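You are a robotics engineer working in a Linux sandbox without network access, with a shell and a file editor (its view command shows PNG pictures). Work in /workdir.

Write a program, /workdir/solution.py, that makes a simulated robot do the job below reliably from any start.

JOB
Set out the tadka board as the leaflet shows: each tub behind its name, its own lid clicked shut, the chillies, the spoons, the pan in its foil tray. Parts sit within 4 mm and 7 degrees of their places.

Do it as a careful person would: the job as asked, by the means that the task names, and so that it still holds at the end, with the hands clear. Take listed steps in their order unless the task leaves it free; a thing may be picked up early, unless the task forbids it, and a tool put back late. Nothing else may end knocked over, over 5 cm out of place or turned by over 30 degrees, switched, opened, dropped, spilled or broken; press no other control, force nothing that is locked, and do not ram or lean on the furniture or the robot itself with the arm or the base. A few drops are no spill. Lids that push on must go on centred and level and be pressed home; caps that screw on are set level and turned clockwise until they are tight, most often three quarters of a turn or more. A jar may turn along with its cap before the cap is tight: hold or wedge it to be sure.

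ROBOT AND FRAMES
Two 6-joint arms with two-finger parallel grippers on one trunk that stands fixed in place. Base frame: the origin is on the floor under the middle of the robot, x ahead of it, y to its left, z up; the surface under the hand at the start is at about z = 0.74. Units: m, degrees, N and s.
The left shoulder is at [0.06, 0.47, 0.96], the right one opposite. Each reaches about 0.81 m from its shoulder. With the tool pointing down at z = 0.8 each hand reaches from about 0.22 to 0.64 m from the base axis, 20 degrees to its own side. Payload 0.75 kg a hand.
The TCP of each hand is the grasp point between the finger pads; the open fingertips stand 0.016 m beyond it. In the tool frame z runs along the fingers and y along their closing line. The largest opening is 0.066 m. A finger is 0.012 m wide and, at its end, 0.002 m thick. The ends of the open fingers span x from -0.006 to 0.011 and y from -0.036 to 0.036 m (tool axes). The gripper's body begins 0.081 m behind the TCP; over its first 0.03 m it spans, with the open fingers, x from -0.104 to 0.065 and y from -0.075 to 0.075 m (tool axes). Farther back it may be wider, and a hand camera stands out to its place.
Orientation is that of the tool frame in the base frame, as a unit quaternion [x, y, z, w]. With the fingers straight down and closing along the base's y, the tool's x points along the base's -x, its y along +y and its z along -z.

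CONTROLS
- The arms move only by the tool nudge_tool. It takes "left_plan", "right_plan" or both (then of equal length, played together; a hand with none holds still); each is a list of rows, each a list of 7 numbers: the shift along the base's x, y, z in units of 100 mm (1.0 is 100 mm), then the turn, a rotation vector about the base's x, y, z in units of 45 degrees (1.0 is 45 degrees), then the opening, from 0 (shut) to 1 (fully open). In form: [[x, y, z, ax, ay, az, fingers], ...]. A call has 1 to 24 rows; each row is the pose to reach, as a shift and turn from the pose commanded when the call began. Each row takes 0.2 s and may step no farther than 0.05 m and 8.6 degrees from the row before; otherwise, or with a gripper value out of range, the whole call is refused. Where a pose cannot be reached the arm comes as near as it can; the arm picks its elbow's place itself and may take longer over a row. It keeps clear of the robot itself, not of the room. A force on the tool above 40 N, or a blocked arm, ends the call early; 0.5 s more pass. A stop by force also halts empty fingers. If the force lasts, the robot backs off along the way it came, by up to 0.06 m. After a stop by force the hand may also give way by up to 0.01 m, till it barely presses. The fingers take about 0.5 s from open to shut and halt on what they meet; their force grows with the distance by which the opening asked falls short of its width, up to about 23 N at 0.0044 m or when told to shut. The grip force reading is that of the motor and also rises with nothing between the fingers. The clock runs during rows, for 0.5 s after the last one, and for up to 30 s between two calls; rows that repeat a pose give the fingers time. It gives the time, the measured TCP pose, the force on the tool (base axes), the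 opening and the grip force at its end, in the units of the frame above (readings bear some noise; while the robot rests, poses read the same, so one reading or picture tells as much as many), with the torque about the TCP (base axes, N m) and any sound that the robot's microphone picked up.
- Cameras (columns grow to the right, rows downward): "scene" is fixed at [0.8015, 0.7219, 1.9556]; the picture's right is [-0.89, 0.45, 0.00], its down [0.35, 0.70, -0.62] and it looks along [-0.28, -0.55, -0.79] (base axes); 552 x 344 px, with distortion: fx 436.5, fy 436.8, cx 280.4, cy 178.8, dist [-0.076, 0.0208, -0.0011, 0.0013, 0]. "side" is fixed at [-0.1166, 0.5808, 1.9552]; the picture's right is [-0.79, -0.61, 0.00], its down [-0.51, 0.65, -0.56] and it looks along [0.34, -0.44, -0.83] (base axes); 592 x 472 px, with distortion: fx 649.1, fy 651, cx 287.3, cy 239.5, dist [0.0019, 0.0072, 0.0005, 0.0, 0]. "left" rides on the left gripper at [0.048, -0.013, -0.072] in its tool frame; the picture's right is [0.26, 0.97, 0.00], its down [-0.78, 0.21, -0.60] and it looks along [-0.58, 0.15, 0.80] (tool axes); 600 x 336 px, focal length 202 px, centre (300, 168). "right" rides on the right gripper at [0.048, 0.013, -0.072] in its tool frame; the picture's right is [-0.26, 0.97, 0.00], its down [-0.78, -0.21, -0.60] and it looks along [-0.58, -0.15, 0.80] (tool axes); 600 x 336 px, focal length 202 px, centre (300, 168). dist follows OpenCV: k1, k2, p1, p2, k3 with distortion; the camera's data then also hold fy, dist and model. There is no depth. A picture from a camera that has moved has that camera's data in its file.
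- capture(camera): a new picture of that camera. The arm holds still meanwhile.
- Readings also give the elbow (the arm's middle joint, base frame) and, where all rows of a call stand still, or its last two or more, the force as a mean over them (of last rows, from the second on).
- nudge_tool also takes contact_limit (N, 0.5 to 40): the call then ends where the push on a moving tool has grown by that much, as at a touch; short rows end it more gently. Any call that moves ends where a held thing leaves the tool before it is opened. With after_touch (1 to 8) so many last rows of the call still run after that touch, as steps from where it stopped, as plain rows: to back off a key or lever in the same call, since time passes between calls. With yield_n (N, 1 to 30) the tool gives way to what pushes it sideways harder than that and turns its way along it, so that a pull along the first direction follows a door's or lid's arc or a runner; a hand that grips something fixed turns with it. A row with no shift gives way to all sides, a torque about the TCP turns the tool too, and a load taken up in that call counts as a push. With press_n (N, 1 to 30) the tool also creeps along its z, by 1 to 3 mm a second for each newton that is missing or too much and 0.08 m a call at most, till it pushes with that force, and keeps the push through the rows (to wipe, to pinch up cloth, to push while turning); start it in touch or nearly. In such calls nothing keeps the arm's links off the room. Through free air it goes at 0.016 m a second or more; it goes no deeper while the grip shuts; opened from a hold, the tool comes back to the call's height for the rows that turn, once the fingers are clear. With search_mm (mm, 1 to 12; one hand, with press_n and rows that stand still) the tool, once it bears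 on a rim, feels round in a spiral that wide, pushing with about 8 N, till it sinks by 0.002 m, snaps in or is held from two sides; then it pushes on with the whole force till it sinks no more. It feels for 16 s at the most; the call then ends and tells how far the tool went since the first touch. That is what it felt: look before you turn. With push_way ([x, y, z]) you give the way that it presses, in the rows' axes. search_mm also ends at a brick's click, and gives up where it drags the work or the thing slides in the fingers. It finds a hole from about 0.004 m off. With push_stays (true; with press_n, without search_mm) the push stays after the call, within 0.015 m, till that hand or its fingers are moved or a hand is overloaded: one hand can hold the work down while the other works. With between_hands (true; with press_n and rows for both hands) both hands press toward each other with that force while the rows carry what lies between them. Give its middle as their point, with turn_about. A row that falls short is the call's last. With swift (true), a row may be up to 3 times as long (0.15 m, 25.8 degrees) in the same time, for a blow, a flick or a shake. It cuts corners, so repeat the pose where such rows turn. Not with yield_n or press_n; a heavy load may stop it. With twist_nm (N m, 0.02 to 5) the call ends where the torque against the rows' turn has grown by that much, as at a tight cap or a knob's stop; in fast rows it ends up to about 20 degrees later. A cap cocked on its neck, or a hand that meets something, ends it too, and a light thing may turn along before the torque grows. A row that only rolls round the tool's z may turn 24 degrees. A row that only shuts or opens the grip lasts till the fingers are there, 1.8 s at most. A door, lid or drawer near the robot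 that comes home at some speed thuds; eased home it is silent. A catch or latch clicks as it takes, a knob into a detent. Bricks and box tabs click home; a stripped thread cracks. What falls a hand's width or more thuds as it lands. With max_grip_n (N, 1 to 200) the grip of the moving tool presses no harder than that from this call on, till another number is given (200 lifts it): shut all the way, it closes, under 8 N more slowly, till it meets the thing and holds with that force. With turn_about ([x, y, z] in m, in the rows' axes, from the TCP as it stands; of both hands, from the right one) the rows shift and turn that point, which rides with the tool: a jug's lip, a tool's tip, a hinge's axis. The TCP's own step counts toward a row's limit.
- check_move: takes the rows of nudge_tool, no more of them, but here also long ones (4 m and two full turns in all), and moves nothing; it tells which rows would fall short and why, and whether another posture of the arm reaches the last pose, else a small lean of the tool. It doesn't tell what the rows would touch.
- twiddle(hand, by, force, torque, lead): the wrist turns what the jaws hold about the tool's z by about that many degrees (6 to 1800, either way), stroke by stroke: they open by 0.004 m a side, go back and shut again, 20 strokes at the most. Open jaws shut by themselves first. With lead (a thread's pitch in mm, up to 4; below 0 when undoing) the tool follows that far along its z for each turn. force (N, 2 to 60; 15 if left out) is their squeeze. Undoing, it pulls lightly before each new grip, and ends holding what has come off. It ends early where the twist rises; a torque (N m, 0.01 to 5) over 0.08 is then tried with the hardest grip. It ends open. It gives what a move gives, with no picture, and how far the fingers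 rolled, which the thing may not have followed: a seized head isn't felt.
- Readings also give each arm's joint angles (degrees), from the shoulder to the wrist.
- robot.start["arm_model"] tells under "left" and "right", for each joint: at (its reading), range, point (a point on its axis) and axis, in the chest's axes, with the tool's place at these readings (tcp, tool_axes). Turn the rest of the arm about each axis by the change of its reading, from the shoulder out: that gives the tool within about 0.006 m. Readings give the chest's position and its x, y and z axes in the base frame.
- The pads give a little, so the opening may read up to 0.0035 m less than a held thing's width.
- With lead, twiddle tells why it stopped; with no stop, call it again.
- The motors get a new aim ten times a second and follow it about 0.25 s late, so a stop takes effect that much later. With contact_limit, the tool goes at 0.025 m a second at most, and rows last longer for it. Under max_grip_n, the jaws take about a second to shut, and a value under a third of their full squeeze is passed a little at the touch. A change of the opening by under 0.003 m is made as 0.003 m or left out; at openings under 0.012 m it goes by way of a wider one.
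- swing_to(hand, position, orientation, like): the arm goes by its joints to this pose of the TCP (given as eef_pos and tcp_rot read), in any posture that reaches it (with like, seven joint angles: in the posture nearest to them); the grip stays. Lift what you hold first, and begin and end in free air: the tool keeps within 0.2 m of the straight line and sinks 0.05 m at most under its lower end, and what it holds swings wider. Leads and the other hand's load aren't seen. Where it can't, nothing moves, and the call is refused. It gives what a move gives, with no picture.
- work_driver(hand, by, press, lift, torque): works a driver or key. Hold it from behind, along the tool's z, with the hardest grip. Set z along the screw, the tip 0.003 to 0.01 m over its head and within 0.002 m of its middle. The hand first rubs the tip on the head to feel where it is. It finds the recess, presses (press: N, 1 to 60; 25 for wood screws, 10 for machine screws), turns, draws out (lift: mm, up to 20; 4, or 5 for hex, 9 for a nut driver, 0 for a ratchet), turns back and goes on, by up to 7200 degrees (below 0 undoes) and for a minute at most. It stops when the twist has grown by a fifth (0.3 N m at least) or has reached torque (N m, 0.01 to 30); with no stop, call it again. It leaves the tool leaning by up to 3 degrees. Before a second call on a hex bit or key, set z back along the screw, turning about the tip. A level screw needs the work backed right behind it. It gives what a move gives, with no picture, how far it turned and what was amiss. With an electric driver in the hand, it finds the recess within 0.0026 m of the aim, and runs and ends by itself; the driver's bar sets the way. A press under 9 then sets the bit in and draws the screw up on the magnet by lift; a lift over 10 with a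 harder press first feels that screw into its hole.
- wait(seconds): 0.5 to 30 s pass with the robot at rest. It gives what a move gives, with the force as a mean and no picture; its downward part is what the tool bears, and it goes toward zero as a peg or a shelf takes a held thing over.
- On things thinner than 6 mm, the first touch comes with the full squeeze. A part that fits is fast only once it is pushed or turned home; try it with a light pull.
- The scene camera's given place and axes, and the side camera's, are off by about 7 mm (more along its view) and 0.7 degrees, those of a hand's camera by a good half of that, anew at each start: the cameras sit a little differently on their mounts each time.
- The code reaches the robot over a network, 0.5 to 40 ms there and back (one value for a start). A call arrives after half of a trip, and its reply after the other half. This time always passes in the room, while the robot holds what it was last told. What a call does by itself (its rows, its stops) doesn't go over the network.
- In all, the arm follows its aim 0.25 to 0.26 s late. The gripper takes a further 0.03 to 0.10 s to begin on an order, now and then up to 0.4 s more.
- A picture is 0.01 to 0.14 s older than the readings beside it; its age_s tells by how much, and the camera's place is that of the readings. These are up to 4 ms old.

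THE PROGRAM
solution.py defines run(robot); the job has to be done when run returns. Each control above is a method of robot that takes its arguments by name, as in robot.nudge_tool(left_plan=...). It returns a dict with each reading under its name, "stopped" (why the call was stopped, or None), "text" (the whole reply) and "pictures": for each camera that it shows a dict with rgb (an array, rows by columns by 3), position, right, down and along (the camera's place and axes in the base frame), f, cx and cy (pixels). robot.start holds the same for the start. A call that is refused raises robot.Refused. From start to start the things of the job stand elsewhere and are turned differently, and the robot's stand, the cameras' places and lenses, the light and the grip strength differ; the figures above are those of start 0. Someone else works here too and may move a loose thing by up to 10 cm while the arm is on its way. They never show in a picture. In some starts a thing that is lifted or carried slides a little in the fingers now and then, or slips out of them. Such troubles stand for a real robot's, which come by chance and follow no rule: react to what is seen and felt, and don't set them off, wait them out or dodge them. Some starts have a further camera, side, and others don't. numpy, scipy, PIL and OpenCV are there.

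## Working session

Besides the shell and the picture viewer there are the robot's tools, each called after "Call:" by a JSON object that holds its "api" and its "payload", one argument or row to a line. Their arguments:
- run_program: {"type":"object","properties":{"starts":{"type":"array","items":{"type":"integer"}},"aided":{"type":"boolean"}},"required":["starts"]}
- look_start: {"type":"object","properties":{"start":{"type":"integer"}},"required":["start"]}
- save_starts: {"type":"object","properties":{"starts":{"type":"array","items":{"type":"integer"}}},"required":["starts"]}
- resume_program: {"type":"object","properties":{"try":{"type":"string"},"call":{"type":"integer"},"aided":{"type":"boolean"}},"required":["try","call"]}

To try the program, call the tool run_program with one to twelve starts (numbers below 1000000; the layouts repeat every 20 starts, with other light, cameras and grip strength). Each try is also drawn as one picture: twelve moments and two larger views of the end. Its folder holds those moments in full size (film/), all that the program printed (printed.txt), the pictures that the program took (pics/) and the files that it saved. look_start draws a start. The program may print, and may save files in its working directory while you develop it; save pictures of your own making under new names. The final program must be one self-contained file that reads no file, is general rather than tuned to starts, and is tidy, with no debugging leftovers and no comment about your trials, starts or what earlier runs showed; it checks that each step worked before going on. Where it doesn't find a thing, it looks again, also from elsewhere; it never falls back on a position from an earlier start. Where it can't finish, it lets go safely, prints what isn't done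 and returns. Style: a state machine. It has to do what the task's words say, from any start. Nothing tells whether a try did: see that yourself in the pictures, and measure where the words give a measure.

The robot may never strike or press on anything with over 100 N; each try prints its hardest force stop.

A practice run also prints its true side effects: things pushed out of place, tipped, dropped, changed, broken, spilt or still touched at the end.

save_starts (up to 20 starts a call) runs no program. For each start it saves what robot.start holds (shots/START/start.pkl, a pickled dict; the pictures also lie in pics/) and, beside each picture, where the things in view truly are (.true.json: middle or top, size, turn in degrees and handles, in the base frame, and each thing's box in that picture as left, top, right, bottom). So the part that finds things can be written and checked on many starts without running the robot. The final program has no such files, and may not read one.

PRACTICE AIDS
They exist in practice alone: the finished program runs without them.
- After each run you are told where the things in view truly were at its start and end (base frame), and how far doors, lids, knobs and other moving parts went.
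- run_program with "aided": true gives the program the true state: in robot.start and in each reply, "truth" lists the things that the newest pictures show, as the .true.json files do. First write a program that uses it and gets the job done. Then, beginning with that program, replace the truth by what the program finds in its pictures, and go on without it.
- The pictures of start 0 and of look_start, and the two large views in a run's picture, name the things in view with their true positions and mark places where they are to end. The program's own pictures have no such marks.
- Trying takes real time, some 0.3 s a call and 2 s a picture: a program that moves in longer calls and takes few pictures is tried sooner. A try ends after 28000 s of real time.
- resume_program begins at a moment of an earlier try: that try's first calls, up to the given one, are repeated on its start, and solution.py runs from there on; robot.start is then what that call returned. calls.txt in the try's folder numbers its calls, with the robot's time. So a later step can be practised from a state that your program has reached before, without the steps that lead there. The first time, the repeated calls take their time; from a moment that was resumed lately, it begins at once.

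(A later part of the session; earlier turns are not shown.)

Call:
{"api": "resume_program", "payload": {
  "try": "015_start41",
  "call": 215,
  "aided": true
}}

```text
start 41: the program ran to its end; ended at 581 s after 176 calls; force stops 0; side effects: td drip broken; picture: runs/028_start41/film.png
truly, at the start (base frame, m): tadka board middle [0.483, 0.03, 0.771], turned -87.0 degrees; ghee tub middle [0.607, -0.195, 0.773], turned -90.0 degrees; hing tub middle [0.527, -0.195, 0.773], turned -90.0 degrees; cumin tub middle [0.607, -0.355, 0.773], turned -90.0 degrees; mustard tub middle [0.527, -0.275, 0.773], turned -90.0 degrees; garlic tub middle [0.539, -0.364, 0.773], turned 158.0 degrees; turmeric tub middle [0.596, -0.288, 0.773], turned 118.0 degrees; large ghee spoon middle [0.609, 0.313, 0.818], turned -92.0 degrees; medium cumin spoon middle [0.61, 0.417, 0.811], turned -92.0 degrees; small hing spoon middle [0.606, 0.366, 0.806], turned -92.0 degrees; foil drip tray middle [0.505, 0.426, 0.762], turned -92.0 degrees; black tadka pan middle [0.377, 0.386, 0.77], turned -84.0 degrees; whole chilli middle [0.433, 0.294, 0.755], turned -101.0 degrees; whole chilli middle [0.485, 0.291, 0.755], turned -92.0 degrees; whole chilli middle [0.538, 0.289, 0.755], turned -83.0 degrees; yellow lid middle [0.367, -0.275, 0.755], turned 90.0 degrees
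truly, at the end (base frame, m): tadka board middle [0.408, 0.003, 0.771], turned -90.0 degrees; ghee tub middle [0.607, -0.195, 0.773], turned -90.0 degrees; hing tub middle [0.527, -0.195, 0.773], turned -90.0 degrees; cumin tub middle [0.422, -0.034, 0.776], turned -94.0 degrees; mustard tub middle [0.527, -0.275, 0.773], turned -90.0 degrees; garlic tub middle [0.539, -0.364, 0.773], turned 157.0 degrees; turmeric tub middle [0.613, -0.263, 0.773], turned 119.0 degrees; large ghee spoon middle [0.609, 0.313, 0.818], turned -92.0 degrees; medium cumin spoon middle [0.61, 0.417, 0.811], turned -92.0 degrees; small hing spoon middle [0.605, 0.366, 0.806], turned -92.0 degrees; foil drip tray middle [0.506, 0.426, 0.762], turned -93.0 degrees; black tadka pan middle [0.377, 0.386, 0.77], turned -84.0 degrees; whole chilli middle [0.46, 0.035, 0.774], turned 0.0 degrees; whole chilli middle [0.485, 0.291, 0.755], turned -92.0 degrees; whole chilli middle [0.538, 0.289, 0.755], turned -83.0 degrees; yellow lid middle [0.367, -0.275, 0.755], turned 90.0 degrees
1.9 0:1.5/30 0:2.4/4 3:2.7/0 -3:2.4/3 0:2.7/0 5:2.4/3 -5:2.7/0 1.5:2.4/3 -1.5:3.0/0 3:2.4/2 -3:3.0/0 0:2.4/3
1.65 0:1.5/30 0:2.4/4 3:2.7/0 -3:2.4/3 0:2.4/5 5:1.5/30 -5:2.4/4 1.5:2.7/0 -1.5:2.4/2 3:2.1/4 -3:1.5/30 0:2.4/4
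1.65m6 0:2.1/10 0:2.4/3 3:2.4/3 -3:1.5/30 0:1.8/12 5:!,2.4/3 -5:2.4/2 1.5:3.3/0 -1.5:1.5/30 3:1.8/11 -3:2.4/2 0:1.5/30
1.55 0:1.5/30 0:2.4/4 3:2.1/5 -3:1.5/31 0:2.4/3 5:2.1/5 -5:1.5/30 1.5:2.4/4 -1.5:2.1/5 3:1.5/30 -3:2.4/4 0:2.1/5
```

```bash
cd /workdir/dev && cat > fo15.py <<'E'
from util import *
import re,sys,itertools
run=os.path.basename(glob.glob(f'../runs/{sys.argv[1]}*')[0]); R,L,F=rec(run)
groups=[]
for n,r in enumerate(R,1):
    if 'camera' not in r: continue
    if groups and r['call']-R[groups[-1][-1]-1]['call']<5: groups[-1].append(n)
    else: groups.append([n])
for g in groups:
    V=[vw(run,n) for n in g]
    t=truth_of(L[V[-1].r['call']][2],'foil'); P=pose(np.array(t['centre'])-[0,0,.0135])
    def items(x):
        T=pose(P[:3,3]+x[:3]*MM,from_rotvec(np.r_[x[3:5]*DEG,0]))
        o=Outline(PALE).arc((0,0,27.6*MM),60.2*MM,120); a=np.arctan2(o.points[:,1],o.points[:,0])
        o.points[:,:2]*=((x[5]+x[6]*np.cos(2*a)+x[7]*np.sin(2*a))/60.2)[:,None]
        return [(v,o.placed(T),None) for v in V]
    best=None
    for R0 in (54,56,58,60.5):
        x,sd=refine_shape(items,[0,0,0,0,0,R0,0,0],[2,2,1,.5,.5,2,2,2],reaches=(4,3,2,1.5),quiet=True)
        sc=np.mean(np.concatenate([(abs(find_edges(v,o,1.5)[0])<.8)[v.shows(v.project(o.points))] for v,o,_ in items(x)]))
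        if best is None or sc>best[0]: best=(sc,x)
    sc,x=best
    print(g,f"R {x[5]:.1f} e {math.hypot(x[6],x[7]):.1f} dz {x[2]:.1f} sc {sc:.2f}")
E
python3 fo15.py 027; python3 - <<'E'
from util import *
R,L,F=rec('028_start41'); out=[]; t0=0; w0=0
for k,(n,a,r) in enumerate(L):
    if n=='nudge_tool':
        ask=a['left_plan'][-1][6]*66
        if ask<5: out.append(f"{w0*1000:.1f}{'m' if mv else ' '}>{r['left_gripper_width']*1000:.1f}/{r['left_grip_force']:.0f} {r['time']-t0:.1f}s")
        mv=np.abs(np.array(a['left_plan'])[:,:6]).max()>0
        t0=r['time']; w0=r['left_gripper_width']
for i in range(0,len(out),12): print(' | '.join(out[i:i+12]))
E
```

```text
[1, 2, 3] R 60.3 e 0.1 dz 0.3 sc 0.77
[4, 5] R 55.2 e 1.6 dz 1.9 sc 0.72
[6, 7] R 55.7 e 0.7 dz 1.9 sc 0.64
[8, 9] R 55.8 e 0.6 dz 1.8 sc 0.64
[10, 11] R 58.8 e 0.9 dz 0.1 sc 0.57
[12, 13] R 59.7 e 1.5 dz 0.1 sc 0.59
[14, 15] R 57.6 e 0.6 dz 0.9 sc 0.56
24.0 >1.5/30 1.3s | 24.6 >2.4/4 1.1s | 24.3m>2.7/0 1.1s | 23.7m>2.4/3 1.1s | 24.3 >2.7/0 1.2s | 23.7m>2.4/3 1.1s | 24.3m>2.7/0 1.1s | 23.7m>2.4/3 1.2s | 24.3m>3.0/0 1.1s | 24.0m>2.4/2 1.1s | 24.3m>3.0/0 1.2s | 24.0 >2.4/3 1.7s
24.3 >1.5/30 1.3s | 24.6 >2.4/4 1.2s | 24.3m>2.7/0 1.1s | 23.7m>2.4/3 1.1s | 24.3 >2.4/5 1.1s | 24.3m>1.5/30 1.1s | 24.6m>2.4/4 1.1s | 24.3m>2.7/0 1.1s | 23.7m>2.4/2 1.2s | 24.3m>2.1/4 1.2s | 24.3m>1.5/30 1.4s | 24.6 >2.4/4 1.1s
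23.7 >2.1/10 1.9s | 24.0 >2.4/3 2.1s | 24.3m>2.4/3 2.5s | 24.3m>1.5/30 2.7s | 24.6 >1.8/12 2.4s | 24.0m>2.4/3 2.7s | 24.3m>2.4/2 2.1s | 24.3m>3.3/0 2.1s | 24.3m>1.5/30 2.7s | 24.6m>1.8/11 2.1s | 24.0m>2.4/2 2.1s | 24.3 >1.5/30 2.6s
22.8 >1.5/30 1.3s | 24.6 >2.4/4 1.1s | 24.3m>2.1/5 1.2s | 24.3m>1.5/31 1.3s | 24.6 >2.4/3 1.2s | 24.3m>2.1/5 1.1s | 24.3m>1.5/30 1.3s | 24.6m>2.4/4 1.2s | 24.3m>2.1/5 1.1s | 24.3m>1.5/30 1.4s | 24.6m>2.4/4 1.1s | 24.3 >2.1/5 1.1s
```

```bash
cd /workdir && cat > exp/x4.py <<'E'
def run(robot):
    def go(*asks,dz=0,**k):
        r=robot.nudge_tool(left_plan=[[0,0,dz,0,0,0,a/66] for a in asks],**k); return r['left_gripper_width']*1000,r['left_grip_force'],r['time']
    for name,pre,asks,mg in (('24',[24],[3,3],200),('8',[8],[3,3],200),('6.5',[6.5],[3],200),('66,24',[66,24],[3,3],200),('66,8',[66,8],[3,3],200),('ramp',[24],[20,16,12.5,9.3,6.1,3],200),
                          ('small',[3.6],[3,3],200),('14',[14],[3],200),('8m6',[8],[3,3],6),('24>2',[24],[2,2],200),('8>2',[8],[2,2],200)):
        go(24,max_grip_n=mg); out=[]
        for i in range(12):
            for p in pre: w0=go(p)[0]
            if i>=6: go(pre[-1],dz=.03*(-1)**i)
            w,f,t=go(*asks); out.append(f'{w0:.1f}>{w:.1f}'+(f'/{f:.0f}' if f>.7 else ''))
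        print(name,' '.join(out))
E
cp exp/x4.py solution.py
```

```text
(no output)
```

Call:
{"api": "run_program", "payload": {
  "starts": [0]
}}

```text
start 0: the program ran to its end; ended at 363 s after 365 calls; force stops 0; side effects: none; picture: runs/029_start0/film.png
truly, at the start (base frame, m): tadka board middle [0.444, -0.033, 0.771], turned -92.0 degrees; ghee tub middle [0.54, -0.243, 0.773], turned -62.0 degrees; hing tub middle [0.477, -0.245, 0.773], turned -90.0 degrees; cumin tub middle [0.56, -0.391, 0.773], turned 8.0 degrees; mustard tub middle [0.477, -0.325, 0.773], turned -90.0 degrees; garlic tub middle [0.477, -0.405, 0.773], turned -90.0 degrees; turmeric tub middle [0.557, -0.325, 0.773], turned -90.0 degrees; large ghee spoon middle [0.573, 0.24, 0.818], turned -85.0 degrees; medium cumin spoon middle [0.561, 0.344, 0.811], turned -85.0 degrees; small hing spoon middle [0.563, 0.292, 0.806], turned -85.0 degrees; foil drip tray middle [0.455, 0.338, 0.762], turned -85.0 degrees; black tadka pan middle [0.333, 0.282, 0.77], turned -77.0 degrees; whole chilli middle [0.401, 0.198, 0.755], turned -94.0 degrees; whole chilli middle [0.453, 0.203, 0.755], turned -85.0 degrees; whole chilli middle [0.505, 0.207, 0.755], turned -76.0 degrees; yellow lid middle [0.317, -0.325, 0.755], turned 90.0 degrees
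truly, at the end (base frame, m): tadka board middle [0.444, -0.033, 0.771], turned -92.0 degrees; ghee tub middle [0.54, -0.243, 0.773], turned -62.0 degrees; hing tub middle [0.477, -0.245, 0.773], turned -90.0 degrees; cumin tub middle [0.56, -0.391, 0.773], turned 8.0 degrees; mustard tub middle [0.477, -0.325, 0.773], turned -90.0 degrees; garlic tub middle [0.477, -0.405, 0.773], turned -90.0 degrees; turmeric tub middle [0.557, -0.325, 0.773], turned -90.0 degrees; large ghee spoon middle [0.573, 0.24, 0.818], turned -85.0 degrees; medium cumin spoon middle [0.561, 0.344, 0.811], turned -85.0 degrees; small hing spoon middle [0.563, 0.292, 0.806], turned -85.0 degrees; foil drip tray middle [0.455, 0.338, 0.762], turned -85.0 degrees; black tadka pan middle [0.333, 0.282, 0.77], turned -77.0 degrees; whole chilli middle [0.401, 0.198, 0.755], turned -94.0 degrees; whole chilli middle [0.453, 0.203, 0.755], turned -85.0 degrees; whole chilli middle [0.505, 0.207, 0.755], turned -76.0 degrees; yellow lid middle [0.317, -0.325, 0.755], turned 90.0 degrees
24 24.1>2.2 24.1>2.2 24.4>2.5 24.4>3.1 24.1>2.2 24.1>2.2 24.1>2.5 24.4>2.8 23.8>3.4 24.4>2.8 23.8>3.9 23.8>3.6
8 7.3>2.5 8.7>3.1 8.1>3.6 7.6>3.1 7.8>3.1 8.4>2.2 8.7>3.9 7.6>3.1 8.1>2.0 8.1>3.9 7.8>3.6 7.3>2.2
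6.5 6.2>3.4 6.7>2.8 5.6>2.8 5.6>2.2 6.7>2.2 6.4>3.6 7.3>3.4 7.0>2.2 6.7>2.2 6.7>2.2 6.7>2.2 6.4>11.8
66,24 24.4>2.8 24.4>2.8 24.1>2.2 24.1>3.9 24.4>2.8 24.4>2.5 23.8>3.9 24.1>2.2 24.1>2.5 23.8>3.4 24.4>2.8 24.4>2.5
66,8 8.1>3.6 8.4>3.4 8.1>2.2 8.4>3.9 9.0>3.4 8.7>2.8 8.7>2.5 7.0>3.9 8.7>3.1 7.6>3.1 8.7>2.5 7.6>3.9
ramp 23.8>8.1 24.1>10.1/2 23.8>3.4 24.4>2.5 23.5>11.8 23.8>11.2 24.1>3.4 24.4>10.9 24.1>2.5 23.5>2.2 24.4>2.8 23.8>3.9
small 3.6>3.6 3.6>3.6 3.6>3.6 3.6>3.6 3.6>3.6 3.6>3.6 3.6>3.6 3.6>3.6 3.6>3.6 3.6>3.6 3.6>3.6 3.6>3.6
14 13.7>3.1 14.3>2.5 14.6>2.8 14.0>3.9 14.0>3.9 13.7>3.4 13.4>3.1 14.0>2.0 14.0>2.0 14.0>2.0 14.0>2.2 14.0>2.2
8m6 13.4>3.1 8.4>3.4 9.0>2.0 7.8>2.5 7.0>3.4 8.4>2.5 8.7>3.1 8.4>3.9 7.8>3.1 8.1>3.1 8.1>3.6 7.3>2.0
24>2 24.1>2.0 24.1>2.0 24.1>2.0 24.1>2.0 24.1>2.0 24.1>2.0 24.1>2.0 24.1>2.0 24.1>2.0 24.1>2.0 24.1>2.0 24.1>2.0
8>2 8.1>1.1 8.1>2.2 8.7>1.1 8.4>2.2 8.1>2.5 8.7>1.4 9.0>2.0 7.8>1.7 7.0>1.7 7.3>2.5 9.0>1.7 7.6>2.8
```

```bash
cd /workdir
cd dev && python3 - <<'E'
from ed import sub
sub('30_','''        self.width = reply[self.hand + "_gripper_width"]
''','''        self.width, self.grip = reply[self.hand + "_gripper_width"], reply[self.hand + "_grip_force"]
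''')
sub('30_','''    def picture(self):''','''    def nip(self):
        """Closes on a thin wall by small steps till it is just held. The jaws stop up to a millimetre
        off what is asked, and nearly shut they would squeeze with their whole force."""
        too_wide = 4.4 * MM
        for attempt in range(24):
            self.set_opening((8 + attempt % 5) * MM, max_grip_n=200)
            self.set_opening(max(2.5 * MM, too_wide - 0.5 * MM), rows=2)
            if self.grip > 1.6 or self.width < 1.9 * MM:
                return
            too_wide = min(too_wide, self.width)

    def picture(self):''')
sub('26_','''    shut = 0.0                                  # the opening asked for in holding it
''','')
sub('26_','''    def way_in(self, grip):
        """Poses and''','''    def take(self, arm):
        arm.set_opening(0.0, rows=2, max_grip_n=self.squeeze)

    def way_in(self, grip):
        """Poses and''')
sub('26_','''    girth, gape, squeeze = 2.8 * MM, 24 * MM, 6.0
    shut = 0.7 * MM
''','''    girth, gape = 2.8 * MM, 24 * MM
''')
sub('26_','''    def way_in(self, grip):
        """It fits''','''    def take(self, arm):
        arm.nip()

    def way_in(self, grip):
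        """It fits''')
sub('60_','''        return arm.opening == part.shut and least < arm.width < most''','''        return arm.grip > 0.6 and least < arm.width < most''')
sub('60_','''        arm.set_opening(part.shut, rows=2, max_grip_n=part.squeeze)
''','''        part.take(arm)
''')
E
cat >> trace.py <<'E'
def _nip(s,b,r):
    if b is None: return len(s.robot.log)
    _log('  nip',' '.join(f"{q[s.hand+'_gripper_width']/MM:.1f}/{q[s.hand+'_grip_force']:.1f}" for n,a,q in s.robot.log[b:][1::2]))
_wrap(Arm,'nip',_nip)
E
sed -i 's/        Job.survey=lambda s: State.CHOOSE/        Job.survey=lambda s: State.CHOOSE\n        for a in s.arms: a.grip=0./' trace.py
cd .. && cat > /tmp/ed.py <<'E'
s=open('exp/x2.py').read()
s+='''
def run(robot,_r=run):
    import builtins; p=builtins.print
    globals()['print']=lambda *a,**k: None if a and str(a[0]).startswith('Not done') else p(*a,**k)
    _r(robot)
'''
open('exp/x2.py','w').write(s)
E
python3 /tmp/ed.py; python3 dev/build.py dev/trace.py exp/res.py exp/x2.py; grep -n "shut" src/*.py | head
```

```text
src/24_gripper.py:4:# The gripper, in the tool's frame. A finger's points are given for the shut finger on the +y side.
src/26_things.py:134:    swivels = (0,)                              # by how many degrees the shutting fingers may turn it
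src/30_arm.py:319:        off what is asked, and nearly shut they would squeeze with their whole force."""
```

Call:
{"api": "resume_program", "payload": {
  "try": "015_start41",
  "call": 215,
  "aided": true
}}

```text
start 41: the program did not end by itself; ended at 650 s after 175 calls; force stops 0; side effects: none; picture: runs/030_start41/film.png
truly, at the start (base frame, m): tadka board middle [0.483, 0.03, 0.771], turned -87.0 degrees; ghee tub middle [0.607, -0.195, 0.773], turned -90.0 degrees; hing tub middle [0.527, -0.195, 0.773], turned -90.0 degrees; cumin tub middle [0.607, -0.355, 0.773], turned -90.0 degrees; mustard tub middle [0.527, -0.275, 0.773], turned -90.0 degrees; garlic tub middle [0.539, -0.364, 0.773], turned 158.0 degrees; turmeric tub middle [0.596, -0.288, 0.773], turned 118.0 degrees; large ghee spoon middle [0.609, 0.313, 0.818], turned -92.0 degrees; medium cumin spoon middle [0.61, 0.417, 0.811], turned -92.0 degrees; small hing spoon middle [0.606, 0.366, 0.806], turned -92.0 degrees; foil drip tray middle [0.505, 0.426, 0.762], turned -92.0 degrees; black tadka pan middle [0.377, 0.386, 0.77], turned -84.0 degrees; whole chilli middle [0.433, 0.294, 0.755], turned -101.0 degrees; whole chilli middle [0.485, 0.291, 0.755], turned -92.0 degrees; whole chilli middle [0.538, 0.289, 0.755], turned -83.0 degrees; yellow lid middle [0.367, -0.275, 0.755], turned 90.0 degrees
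truly, at the end (base frame, m): tadka board middle [0.414, -0.003, 0.771], turned -89.0 degrees; ghee tub middle [0.607, -0.195, 0.773], turned -90.0 degrees; hing tub middle [0.527, -0.195, 0.773], turned -90.0 degrees; cumin tub middle [0.427, -0.04, 0.776], turned -94.0 degrees; mustard tub middle [0.527, -0.275, 0.773], turned -90.0 degrees; garlic tub middle [0.539, -0.364, 0.773], turned 157.0 degrees; turmeric tub middle [0.613, -0.263, 0.773], turned 119.0 degrees; large ghee spoon middle [0.609, 0.313, 0.818], turned -92.0 degrees; medium cumin spoon middle [0.61, 0.417, 0.811], turned -92.0 degrees; small hing spoon middle [0.605, 0.366, 0.806], turned -92.0 degrees; foil drip tray middle [0.362, 0.085, 0.779], turned -172.0 degrees; black tadka pan middle [0.367, 0.382, 0.77], turned -99.0 degrees; whole chilli middle [0.465, 0.029, 0.774], turned 1.0 degrees; whole chilli middle [0.485, 0.291, 0.755], turned -92.0 degrees; whole chilli middle [0.538, 0.289, 0.755], turned -83.0 degrees; yellow lid middle [0.367, -0.275, 0.755], turned 90.0 degrees
Setback on trying to lower it into its place and let go (foil tray): the left arm was stopped: stopped in row 4 (left hand): the held thing left the tool; the commanded pose is now the measured one
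Setback on trying to lower it into its place and let go (foil tray): the left arm was stopped: stopped in row 1 (left hand): the held thing left the tool; the commanded pose is now the measured one
```

```bash
cd /workdir/dev; ls ../runs/030*; bash lg.sh 030 | tail -50; cat ../runs/030*/printed.txt | tail -3
```

```text
calls.txt
film
film.png
log.txt
pics
printed.txt
solution.py
  left head -60->-150 lean 10 off 0mm 0d cpu 1.3
  refit foil tray p3 ok 0.87/285 change r[-0. -0.  0.] s[-1.1  0.4  0.7] 
GRASP foil tray #6 t362
  nip 4.2/0.2 4.5/0.1 3.0/0.2 2.7/2.2
  w 3.3 g 3.2
  lower [0. 0.] -> -1.5 r[ 0.1  0.2 -0.3] s[-3.7 -1.3  0.5] [-1.9, 1.8, 2.5]
  loosen 9.2
  refit foil tray p8 ok 0.83/255 change r[-2.3 -5.  -0. ] s[ 2.3 -3.1  6.5] miss r[ 4.9 -2.4 -0. ] s[3.1 2.3 6.5] 
  RESULT 0 (array([ 0.2, -0.2,  7. ]), 6) PLAN False
  left head -29->16 lean 15 off 0mm 45d cpu 3.5
  refit foil tray p11 ok 0.85/271 change r[ 0.1 -1.2  0. ] s[-1.   1.3  1. ] miss r[ 6.2 -2.3 -0. ] s[1.7 1.3 7.5] 
GRASP foil tray #47 t423
  nip 3.6/1.8
  w 4.2 g 3.4
  EVENT left stopped in row 4 (left hand): the held thing left the tool; the commanded pose is now the measured one None
  !! Setback the left arm was stopped: stopped in row 4 (left hand): the held thing left the tool; the commanded pose is now the measured one
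RECOVER foil tray #59 t436
  EVENT left stopped in row 1 (left hand): the held thing left the tool; the commanded pose is now the measured one None
  !! Setback the left arm was stopped: stopped in row 1 (left hand): the held thing left the tool; the commanded pose is now the measured one
RECOVER foil tray #64 t441
  trace lower Setback('it has slipped out')
  LOST foil tray
FIND foil tray #76 t458
  search foil tray None 
  missing ['foil tray'] cpu 1
FIND foil tray #83 t470
  search foil tray None 
  missing ['foil tray'] cpu 6
FIND foil tray #129 t558
  search foil tray None 
  missing ['foil tray'] cpu 6
Setback on trying to lower it into its place and let go (foil tray): the left arm was stopped: stopped in row 4 (left hand): the held thing left the tool; the commanded pose is now the measured one
Setback on trying to lower it into its place and let go (foil tray): the left arm was stopped: stopped in row 1 (left hand): the held thing left the tool; the commanded pose is now the measured one
```

View /workdir/runs/030_start41/film.png

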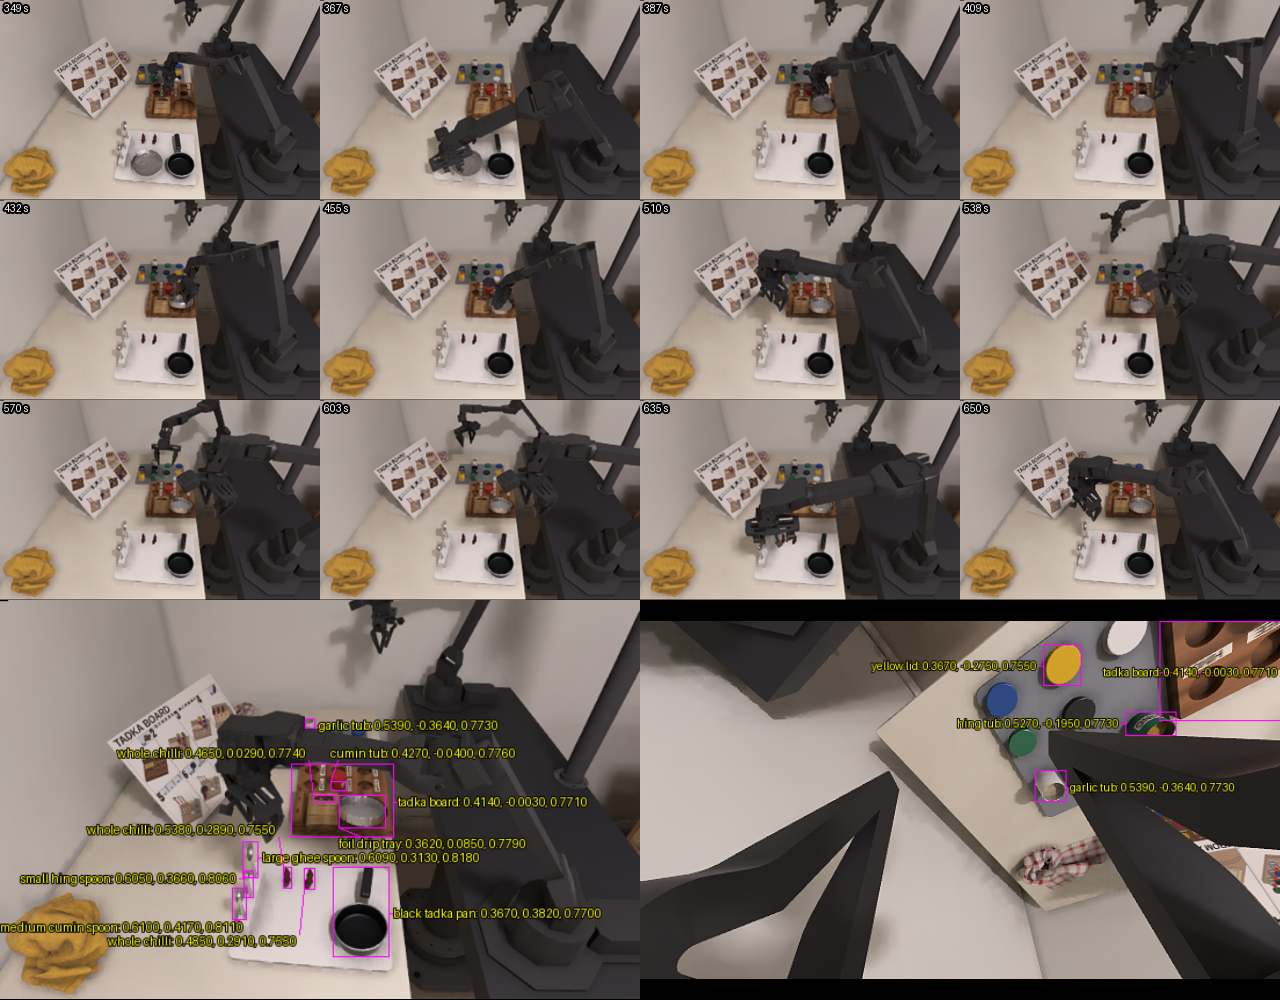

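```bash
cd /workdir && tail -8 runs/030*/calls.txt; tail -3 runs/030*/log.txt; free -m; dmesg 2>/dev/null | tail -3; cat /sys/fs/cgroup/memory.max /sys/fs/cgroup/memory.peak /sys/fs/cgroup/memory.events 2>/dev/null; ps aux --sort=-rss | head -5 | cut -c1-200; grep -n "class View" -A62 src/20_vision.py
```

```text
383 634.9 s nudge_tool
384 635.0 s capture
385 640.3 s nudge_tool
386 641.5 s nudge_tool
387 641.5 s capture
388 646.9 s nudge_tool
389 650.2 s nudge_tool
390 650.3 s capture
FIND foil tray #129 t558
  search foil tray None 
  missing ['foil tray'] cpu 6
               total        used        free      shared  buff/cache   available
Mem:            3984         293        3776          13          77        3691
Swap:              0           0           0
USER       PID %CPU %MEM    VSZ   RSS TTY      STAT START   TIME COMMAND
root         1  0.2  0.3  68096 15524 ?        S<Ll 00:04   0:55 /process_api --firecracker-init --addr 0.0.0.0:2024 --max-ws-buffer-size 32768 --block-local-connections --log-vsock-port 5002 --contro
agent     7013  0.0  0.1   7112  4212 ?        R    05:18   0:00 ps aux --sort=-rss
agent      434  0.0  0.0   6008  3476 ?        Ss   00:05   0:00 bash /dev/fd/3
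137:class View:
138-    """A picture with the camera's pose. Its colour cast is taken from the dark grey fingers."""
139-
140-    def __init__(self, picture, camera, hand=None, q=None):
141-        self.camera, self.hand, self.q = camera, hand, q
142-        self.rgb = picture["rgb"].astype(np.float32)
143-        self.smooth = cv2.GaussianBlur(self.rgb, (0, 0), 0.7)
144-        colours = self.smooth[::3, ::3].reshape(-1, 3) + 4
145-        dark = colours[np.argsort(colours.max(1))[:len(colours) // 5]]
146-        grey = np.median(dark / dark.mean(1, keepdims=True), 0)
147-        self.hsv = cv2.cvtColor((self.smooth + 4) / grey, cv2.COLOR_RGB2HSV)
148-        self.focal = float(picture["f"])
149-        self.centre = np.array([picture["cx"], picture["cy"]], float) - 0.5
150-        self.free = np.zeros(self.rgb.shape[:2], np.uint8)
151-        self.free[2:-2, 2:-2] = 1
152-
153-    @property
154-    def eye(self):
155-        return self.camera[:3, 3]
156-
157-    def project(self, points):
158-        local = (np.asarray(points) - self.eye) @ self.camera[:3, :3]
159-        depth = np.maximum(local[..., 2:], 0.002)
160-        return np.clip(local[..., :2] / depth * self.focal + self.centre, -8000, 8000)
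161-
162-    @staticmethod
163-    def sample(image, pixels, how=cv2.INTER_LINEAR, border=cv2.BORDER_REPLICATE):
164-        flat = pixels.reshape(-1, 2).astype(np.float32)
165-        grid = np.vstack([flat, np.zeros((256 - len(flat) % 256, 2), np.float32)]).reshape(-1, 256, 2)
166-        values = cv2.remap(image, grid, None, how, borderMode=border).reshape(-1, *image.shape[2:])
167-        return values[:len(flat)].reshape(pixels.shape[:-1] + image.shape[2:])
168-
169-    def shows(self, pixels):
170-        return self.sample(self.free, pixels, cv2.INTER_NEAREST, cv2.BORDER_CONSTANT) > 0
171-
172-    def cover(self, points, margin=3):
173-        """Leaves out the part of the picture that the hull of these points takes up."""
174-        hull = cv2.convexHull(np.rint(self.project(points)).astype(np.int32))
175-        cv2.fillConvexPoly(self.free, hull, 0)
176-        cv2.polylines(self.free, [hull], True, 0, 2 * margin + 1)
177-
178-    def painted(self, paint, pixels=None):
179-        """Which pixels have the paint's colour."""
180-        hsv = self.hsv if pixels is None else self.sample(self.hsv, pixels, cv2.INTER_NEAREST)
181-        hue, saturation = (hsv[..., 0] - paint.hue[0]) % 360, hsv[..., 1]
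182-        return ((hue <= paint.hue[1] - paint.hue[0]) & (saturation >= paint.saturation[0])
183-                & (saturation <= paint.saturation[1]))
184-
185-    def slopes(self, paint, blur):
186-        """The steps of the paint's channel to the right and downward, softened for a coarse search."""
187-        level = cv2.GaussianBlur(np.log(self.rgb + 14) @ np.float32(paint.channel), (0, 0), blur)
188-        size = 2 * round(1.5 * blur) + 1
189-        near = cv2.dilate(self.painted(paint).astype(np.uint8), np.ones((size, size), np.uint8)) & self.free
190-        down, right = np.gradient(level)
191-        return np.dstack([right, down]) * (near * np.float32(2.5 * blur / paint.contrast))[..., None]
192-
193-    def normals(self, outline):
194-        """Where the edge points appear, and the direction across each edge toward its inside."""
195-        pixels = self.project(outline.points)
196-        along = unit(self.project(outline.points + 1e-4 * outline.along) - pixels)
197-        across = np.c_[along[:, 1], -along[:, 0]]
198-        inward = self.project(outline.points + 1e-4 * outline.inward) - pixels
199-        return pixels, across * np.where((across * inward).sum(1) < 0, -1, 1)[:, None]
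```

```bash
cd /workdir && ls -l --time-style=full-iso runs/030*/ | cut -c30-; ls -lt --time-style=full-iso runs/030*/pics | sed -n '2,3p;$p' | cut -c30-; ls -l --time-style=full-iso solution.py log.txt | cut -c30-; cat runs/030*/printed.txt | cut -c1-100; ls runs/030*/pics/*.png | wc -l; grep -n "class Rec" -A22 dev/*.py tools/*.py exp/x*.py | head -40
```

```text
456 1970-01-01 00:00:00.000000000 +0000 calls.txt
096 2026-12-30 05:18:37.532698706 +0000 film
997 1970-01-01 00:00:00.000000000 +0000 film.png
839 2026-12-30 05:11:02.584679517 +0000 log.txt
096 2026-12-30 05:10:58.502063460 +0000 pics
396 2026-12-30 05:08:25.565814061 +0000 printed.txt
458 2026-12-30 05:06:49.317138729 +0000 solution.py
97 1970-01-01 00:00:00.000000000 +0000 247_left.json
78 1970-01-01 00:00:00.000000000 +0000 247_left.png
84 1970-01-01 00:00:00.000000000 +0000 433_left.png
 0 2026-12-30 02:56:22.832338726 +0000 log.txt
58 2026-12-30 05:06:43.368157314 +0000 solution.py
Setback on trying to lower it into its place and let go (foil tray): the left arm was stopped: stopp
Setback on trying to lower it into its place and let go (foil tray): the left arm was stopped: stopp
59
dev/harness.py:2:class Rec:
dev/harness.py-3-    """logs calls and replies; pictures are stored by the runner itself"""
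dev/harness.py-4-    def __init__(s,robot):
dev/harness.py-5-        s._r=robot; s.start=robot.start; s.Refused=robot.Refused; s.log=[('start',{},s.strip(robot.start))]
dev/harness.py-6-    def strip(s,r):
dev/harness.py-7-        r=dict(r); r['pictures']={k:{a:b for a,b in v.items() if a!='rgb'} for k,v in r.get('pictures',{}).items()}; return r
dev/harness.py-8-    def __getattr__(s,n):
dev/harness.py-9-        f=getattr(s._r,n)
dev/harness.py-10-        def call(**k):
dev/harness.py-11-            r=f(**k); s.log.append((n,k,s.strip(r))); return r
dev/harness.py-12-        return call
dev/harness.py-13-    def dump(s): pickle.dump(s.log,open('log.pkl','wb'))
```

```bash
cd /workdir/dev && ls ../runs/030*/pics/*.png | sed -n 1,22p | xargs -n1 basename | tr '\n' ' '; python3 - <<'E'
from util import *
fs=sorted(glob.glob('../runs/030*/pics/*.png')); ims=[]
for k in (6,7,8,13,14,15,16,17,18):
    im=upright(cv2.imread(fs[k])[...,::-1]); text(im,os.path.basename(fs[k])); ims.append(im)
sheet('p',ims,3)
E
```

```text
247_left.png 249_left.png 251_left.png 253_left.png 267_left.png 272_left.png 286_left.png 288_left.png 291_left.png 293_left.png 295_left.png 297_left.png 305_left.png 309_left.png 312_left.png 314_left.png 330_left.png 332_left.png 335_left.png 337_left.png 339_left.png 342_left.png 
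```

View /workdir/view/p.png

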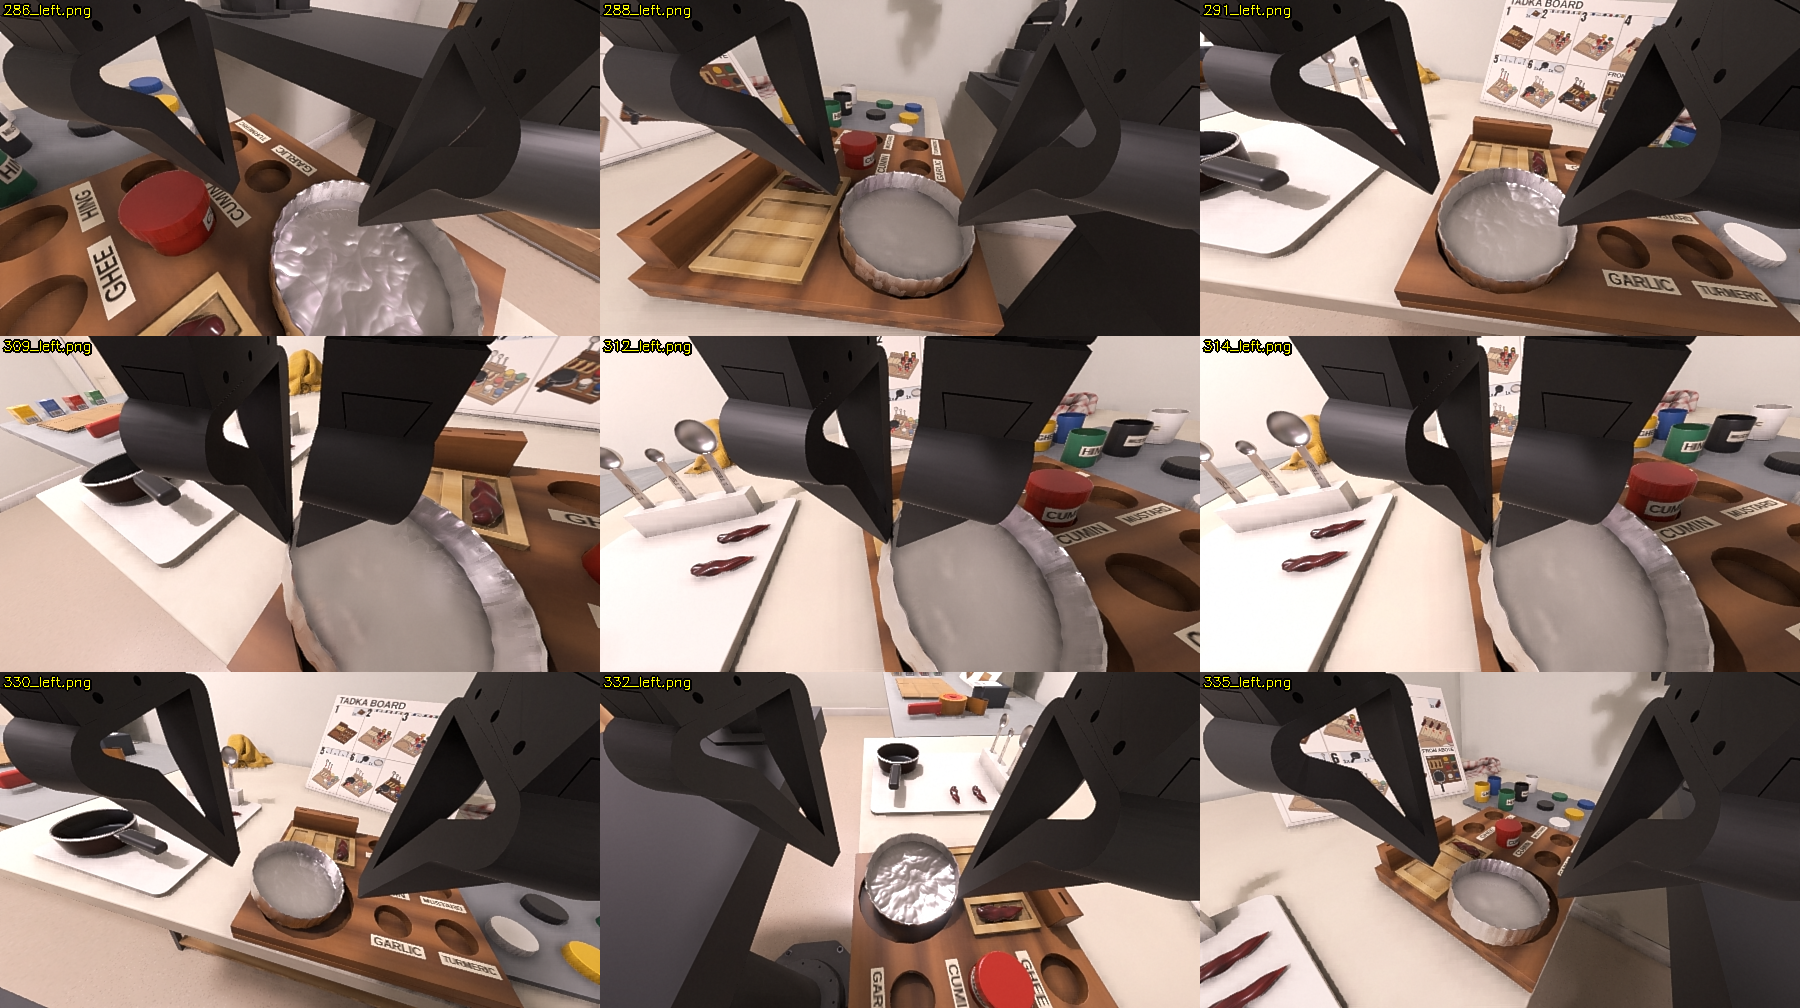

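```bash
cd /workdir/dev && python3 - <<'E'
from util import *
ims=[]
for run,ks in (('030',(4,5)),('025',(4,5))):
  fs=sorted(glob.glob(f'../runs/{run}*/pics/*.png'))
  for k in ks:
    im=upright(cv2.imread(fs[k])[...,::-1]); text(im,run+os.path.basename(fs[k])); ims.append(im)
sheet('p',ims,2)
R,L,F=rec('025_start41')
for k in range(8,24):
    t=truth_of(L[k][2],'foil'); r=L[k][2]; p=truth_of(L[k][2],'pan')
    if 'left_eef_pos' in r: print(k,r['left_eef_pos'],t and (t['centre'],t['tilt']),p and (p['centre'],p['yaw']),r['left_contact_force'])
E
```

```text
8 [0.5583, 0.4566, 0.7837] ([0.505, 0.426, 0.762], 0) ([0.377, 0.386, 0.77], -84.0) [-2.5, -0.9, 1.1]
9 [0.5596, 0.4565, 0.7836] ([0.507, 0.427, 0.763], 0) ([0.377, 0.386, 0.77], -84.0) [-3.1, 0.4, 1.3]
10 [0.5577, 0.4564, 0.801] ([0.505, 0.428, 0.779], 1) ([0.377, 0.386, 0.77], -84.0) [-0.2, 0.0, -3.8]
11 [0.375, 0.03, 0.8381] ([0.349, 0.076, 0.808], 11) ([0.377, 0.386, 0.77], -84.0) [-3.7, 4.1, 1.2]
13 [0.3781, 0.0275, 0.8258] ([0.351, 0.073, 0.795], 11) ([0.377, 0.386, 0.77], -84.0) [-1.7, 2.1, 0.1]
14 [0.3769, 0.0283, 0.8251] ([0.35, 0.074, 0.795], 11) ([0.377, 0.386, 0.77], -84.0) [3.3, -4.2, -2.8]
16 [0.3765, 0.0285, 0.808] ([0.349, 0.074, 0.778], 11) ([0.377, 0.386, 0.77], -84.0) [0.7, -1.1, 0.6]
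17 [0.3737, 0.0325, 0.8077] ([0.346, 0.078, 0.778], 11) ([0.377, 0.386, 0.77], -84.0) [5.8, -7.8, -0.8]
18 [0.3743, 0.0282, 0.7965] ([0.346, 0.077, 0.773], 6) ([0.377, 0.386, 0.77], -84.0) [-3.3, 2.4, 0.8]
19 [0.3767, 0.0259, 0.7866] ([0.347, 0.075, 0.771], 6) ([0.377, 0.386, 0.77], -84.0) [-4.4, 3.0, 3.2]
20 [0.3826, 0.0281, 0.7853] ([0.348, 0.074, 0.772], 6) ([0.377, 0.386, 0.77], -84.0) [1.4, -7.1, 0.4]
21 [0.3709, 0.0231, 0.785] ([0.347, 0.075, 0.77], 5) ([0.377, 0.386, 0.77], -84.0) [-1.7, 6.7, 1.4]
22 [0.3827, 0.0301, 0.7832] ([0.347, 0.075, 0.769], 3) ([0.377, 0.386, 0.77], -84.0) [-1.7, -2.6, -3.0]
23 [0.371, 0.0237, 0.7839] ([0.346, 0.075, 0.77], 4) ([0.377, 0.386, 0.77], -84.0) [-2.5, 8.5, 0.1]
```

View /workdir/view/p.png

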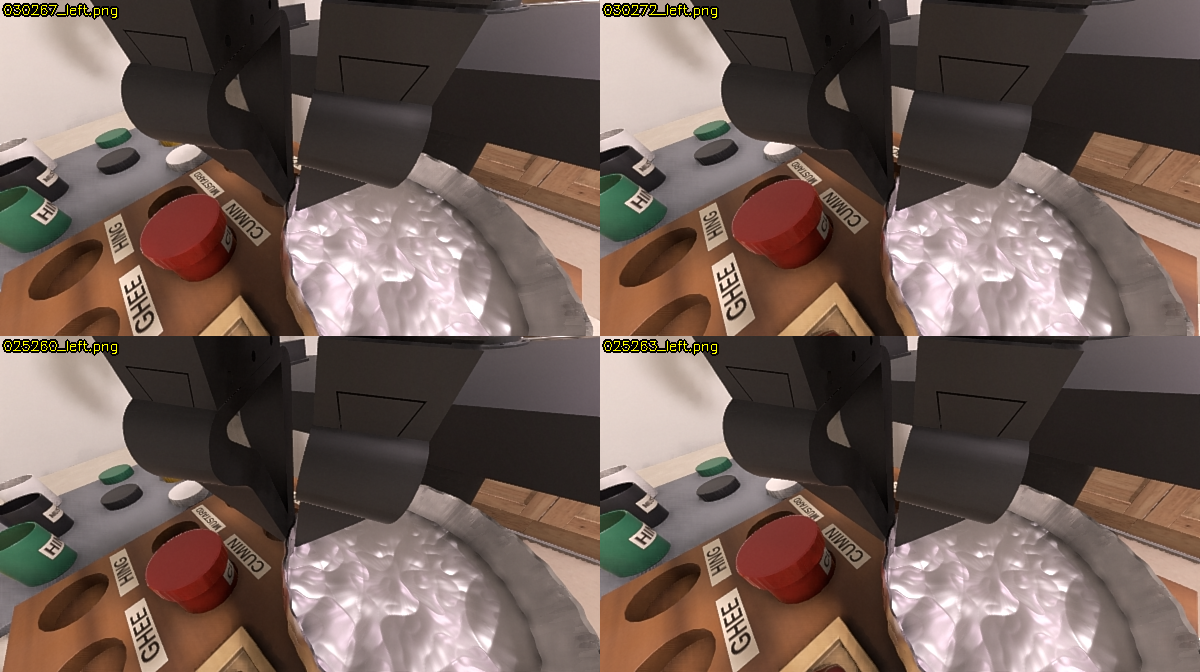

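```bash
cd /workdir/dev && for r in 022 023 024; do echo == $r; python3 fo7.py $r | cut -c1-700; done; grep -n "def press" -A32 ../runs/024*/solution.py | cut -c1-170 | head -70; grep -n "def strokes\|def rub\|def pressings\|def spots" -A14 ../runs/024*/solution.py | cut -c1-170; sed -n 1,40p ../src/24_gripper.py
```

```text
== 022

10 grasp: (3,1,8)t9 (-1,-2,8)t9 (0,-2,5)t5 (1,-1,6)t7 (1,0,8)t9 (1,0,7)t7o (1,0,7)t7 (0,-1,5)t5 (0,-1,4)t5 (0,-1,3)t5 (0,-1,3)t6 (0,-1,4)t5 (0,-1,4)t5o
== 023

9 grasp:
== 024

9 grasp: (3,2,12)t11 (-1,-2,10)t10 (0,-2,6)t6 (0,-1,5)t5 (1,-1,5)t6 (2,0,7)t7o (2,0,5)t6o (3,-1,8)t8 (3,-1,8)t9 (3,-2,6)t7 (3,-1,6)t7 (2,-1,6)t7 (2,-1,5)t5 (2,-1,6)t6 (2,0,6)t6 (3,0,6)t6o (2,-1,6)t6o
58 grasp: (4,4,8)t6 (4,-2,11)t13 (-1,2,11)t11 (-1,1,7)t7 (1,1,5)t5 (3,-1,5)t6 (3,-1,5)t6o (3,-1,5)t6 (2,0,6)t7 (3,-1,5)t6 (3,-1,4)t4 (2,-1,0)t1 (2,0,0)t1 (2,0,0)t1o
103 grasp: (2,-1,0)t0 (3,-2,15)t1 (-2,-2,13)t12 (1,3,13)t12 (2,1,9)t5 (2,1,3)t1 (1,0,0)t1 (2,-1,-1)t0o
138 grasp: (3,-1,-1)t0 (0,-4,14)t7 (3,7,18)t15 (2,7,18)t15 (2,6,18)t15 (3,8,19)t16 (1,6,10)t11 (-2,0,9)t10 (1,-2,4)t5 (2,-1,0)t0 (2,-1,1)t2 (2,-1,1)t1o (2,-1,0)t1o (2,-1,-1)t0o
194 grasp: (2,-1,-1)t0 (1,0,15)t2 (1,-6,9)t10 (2,3,9)t10 (2,1,5)t5 (2,1,-1)t0 (2,0,0)t0 (2,0,0)t0o (2,0,0)t1o
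2119:    def press(self):
2120-        arm, lid = self.transfer.arm, self.part
2121-        self.tries[lid] += 1
2122-        top = apply(lid.place, lid.HEIGHT * UP)
2123-        outward = math.atan2(*(top - shoulder(arm.hand))[1::-1])
2124-        turns, leans = np.radians(list(itertools.product((0, 20, -20), (0, 10, 20, 30, 40, 50)))).T
2125-        tools = np.array([pose(top, tool_rotation(outward + turn, lean)) @ pose(-FINGER_EDGES[1])
2126-                          for turn, lean in zip(turns, leans)])
2127-        scores = ease(arm, tools, PRESS_GAPE, [], self.scene.obstacles(lid, lid.base)) * np.exp(-turns ** 2 - leans)
2128-        if not scores.any():
2129-            raise Setback("the fingers can't get at it")
2130-        tool = tools[scores.argmax()]
2131-        arm.opening = PRESS_GAPE
2132-        self.travel(arm, raised(tool, 0.02))
2133-        arm.settle(raised(tool, 6 * MM), 1 * MM, 2 * MM)
2134-        arm.move(raised(tool, -3 * MM), stride=0.006, free=False)
2135-        for force in PRESS_FORCES:
2136-            arm.push_down(tool, force)
2137-            if arm.clicked():
2138-                break
2139-        arm.move(tool, raised(tool, 0.02), backed(tool, STANDOFF), stride=0.02, free=False)
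2140-        self.calibration.loosen_board(1 * MM)
2141-        lid.place = raised(lid.place, -2 * MM * arm.clicked())
2142-        return State.CHECK
2143-
2144-    def check(self):
2145-        arm, part, scene = self.transfer.arm, self.part, self.scene
2146-        arm.set_opening(FULL_OPENING)
2147-        views = [self.look(arm)]
2148-        views = self.overview() + views
2149-        if not scene.refit(part, views):
2150-            part.lose()
2151-            return State.CHOOSE


# ----------------------------------------------------------------------------------------------
# The gripper, in the tool's frame. A finger's points are given for the shut finger on the +y side.
# ----------------------------------------------------------------------------------------------
FULL_OPENING = 0.066
FINGERTIP = np.array([0.0042, 0.0, 0.0155])
CAMERA = np.array([0.048, 0.0, -0.072])
FINGER_EDGES = np.array([[14.7, 14.4, -14], [8.9, 0.1, 16.3], [-0.4, -0.65, 14.3], [-18.05, 4.2, -35]]) * MM
KNUCKLE = [[17.8, 4, -30], [17.8, 22, -30]]
FINGER_PIECES = [np.array(piece) * MM for piece in (
    [[8.9, -0.8, 16.3], [8.9, 0.7, 16.3], [-0.4, -0.7, 14.3], [-0.4, 0.7, 14.3], *KNUCKLE,
     *itertools.product((-25.7, 21.2), (6.2, 24), (-55,))],
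    [[19.2 + 9.3 * math.cos(a), y, -49.8 + 9.3 * math.sin(a)]
     for a in np.arange(12) * math.pi / 6 for y in (4.7, 25)] + KNUCKLE,
    list(itertools.product((-20, 21.2), (6.2, 24.3), (-53, -77))))]


def on_fingers(points, width):
    """The points as they lie on either finger at this opening."""
    return [(points + [0, width / 2, 0]) * [1, side, 1] for side in (1, -1)]


def lattice(xs, ys, zs):
    """All points with these coordinates, given in mm."""
    return np.array(list(itertools.product(xs, ys, zs))) * MM


def gripper_points(width):
    """Points all over the gripper, and the room that each needs round it."""
    sections = []
    for depth in (0, 4, 9, 15, 22, 30, 39, 50, 62, 75):
        xs = np.linspace(-0.4 - 0.36 * depth, 8.9 + (0.19 if depth < 50 else 0.28) * depth, 3 + depth // 20)
        sections.append(lattice(xs, (0.1 * depth - 0.7, min(25, 0.8 + 0.46 * depth)), [16.3 - depth]))
        sections[-1][:, 2] -= (8.9 * MM - sections[-1][:, 0]) * 0.21 * (depth == 0)
    points = np.vstack([*on_fingers(np.vstack(sections), width),
                        lattice((-20, 0, 20), np.linspace(-75, 75, 9), (-73, -98)),
                        lattice((35, 50, 65), (-28, -9, 9, 28), (-68, -92)),
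                        lattice((-110, -83, -55), np.linspace(-45, 45, 5), (-92, -140)),
                        lattice((-35, 0, 35), (-35, 0, 35), (-130, -170, -210))])
```

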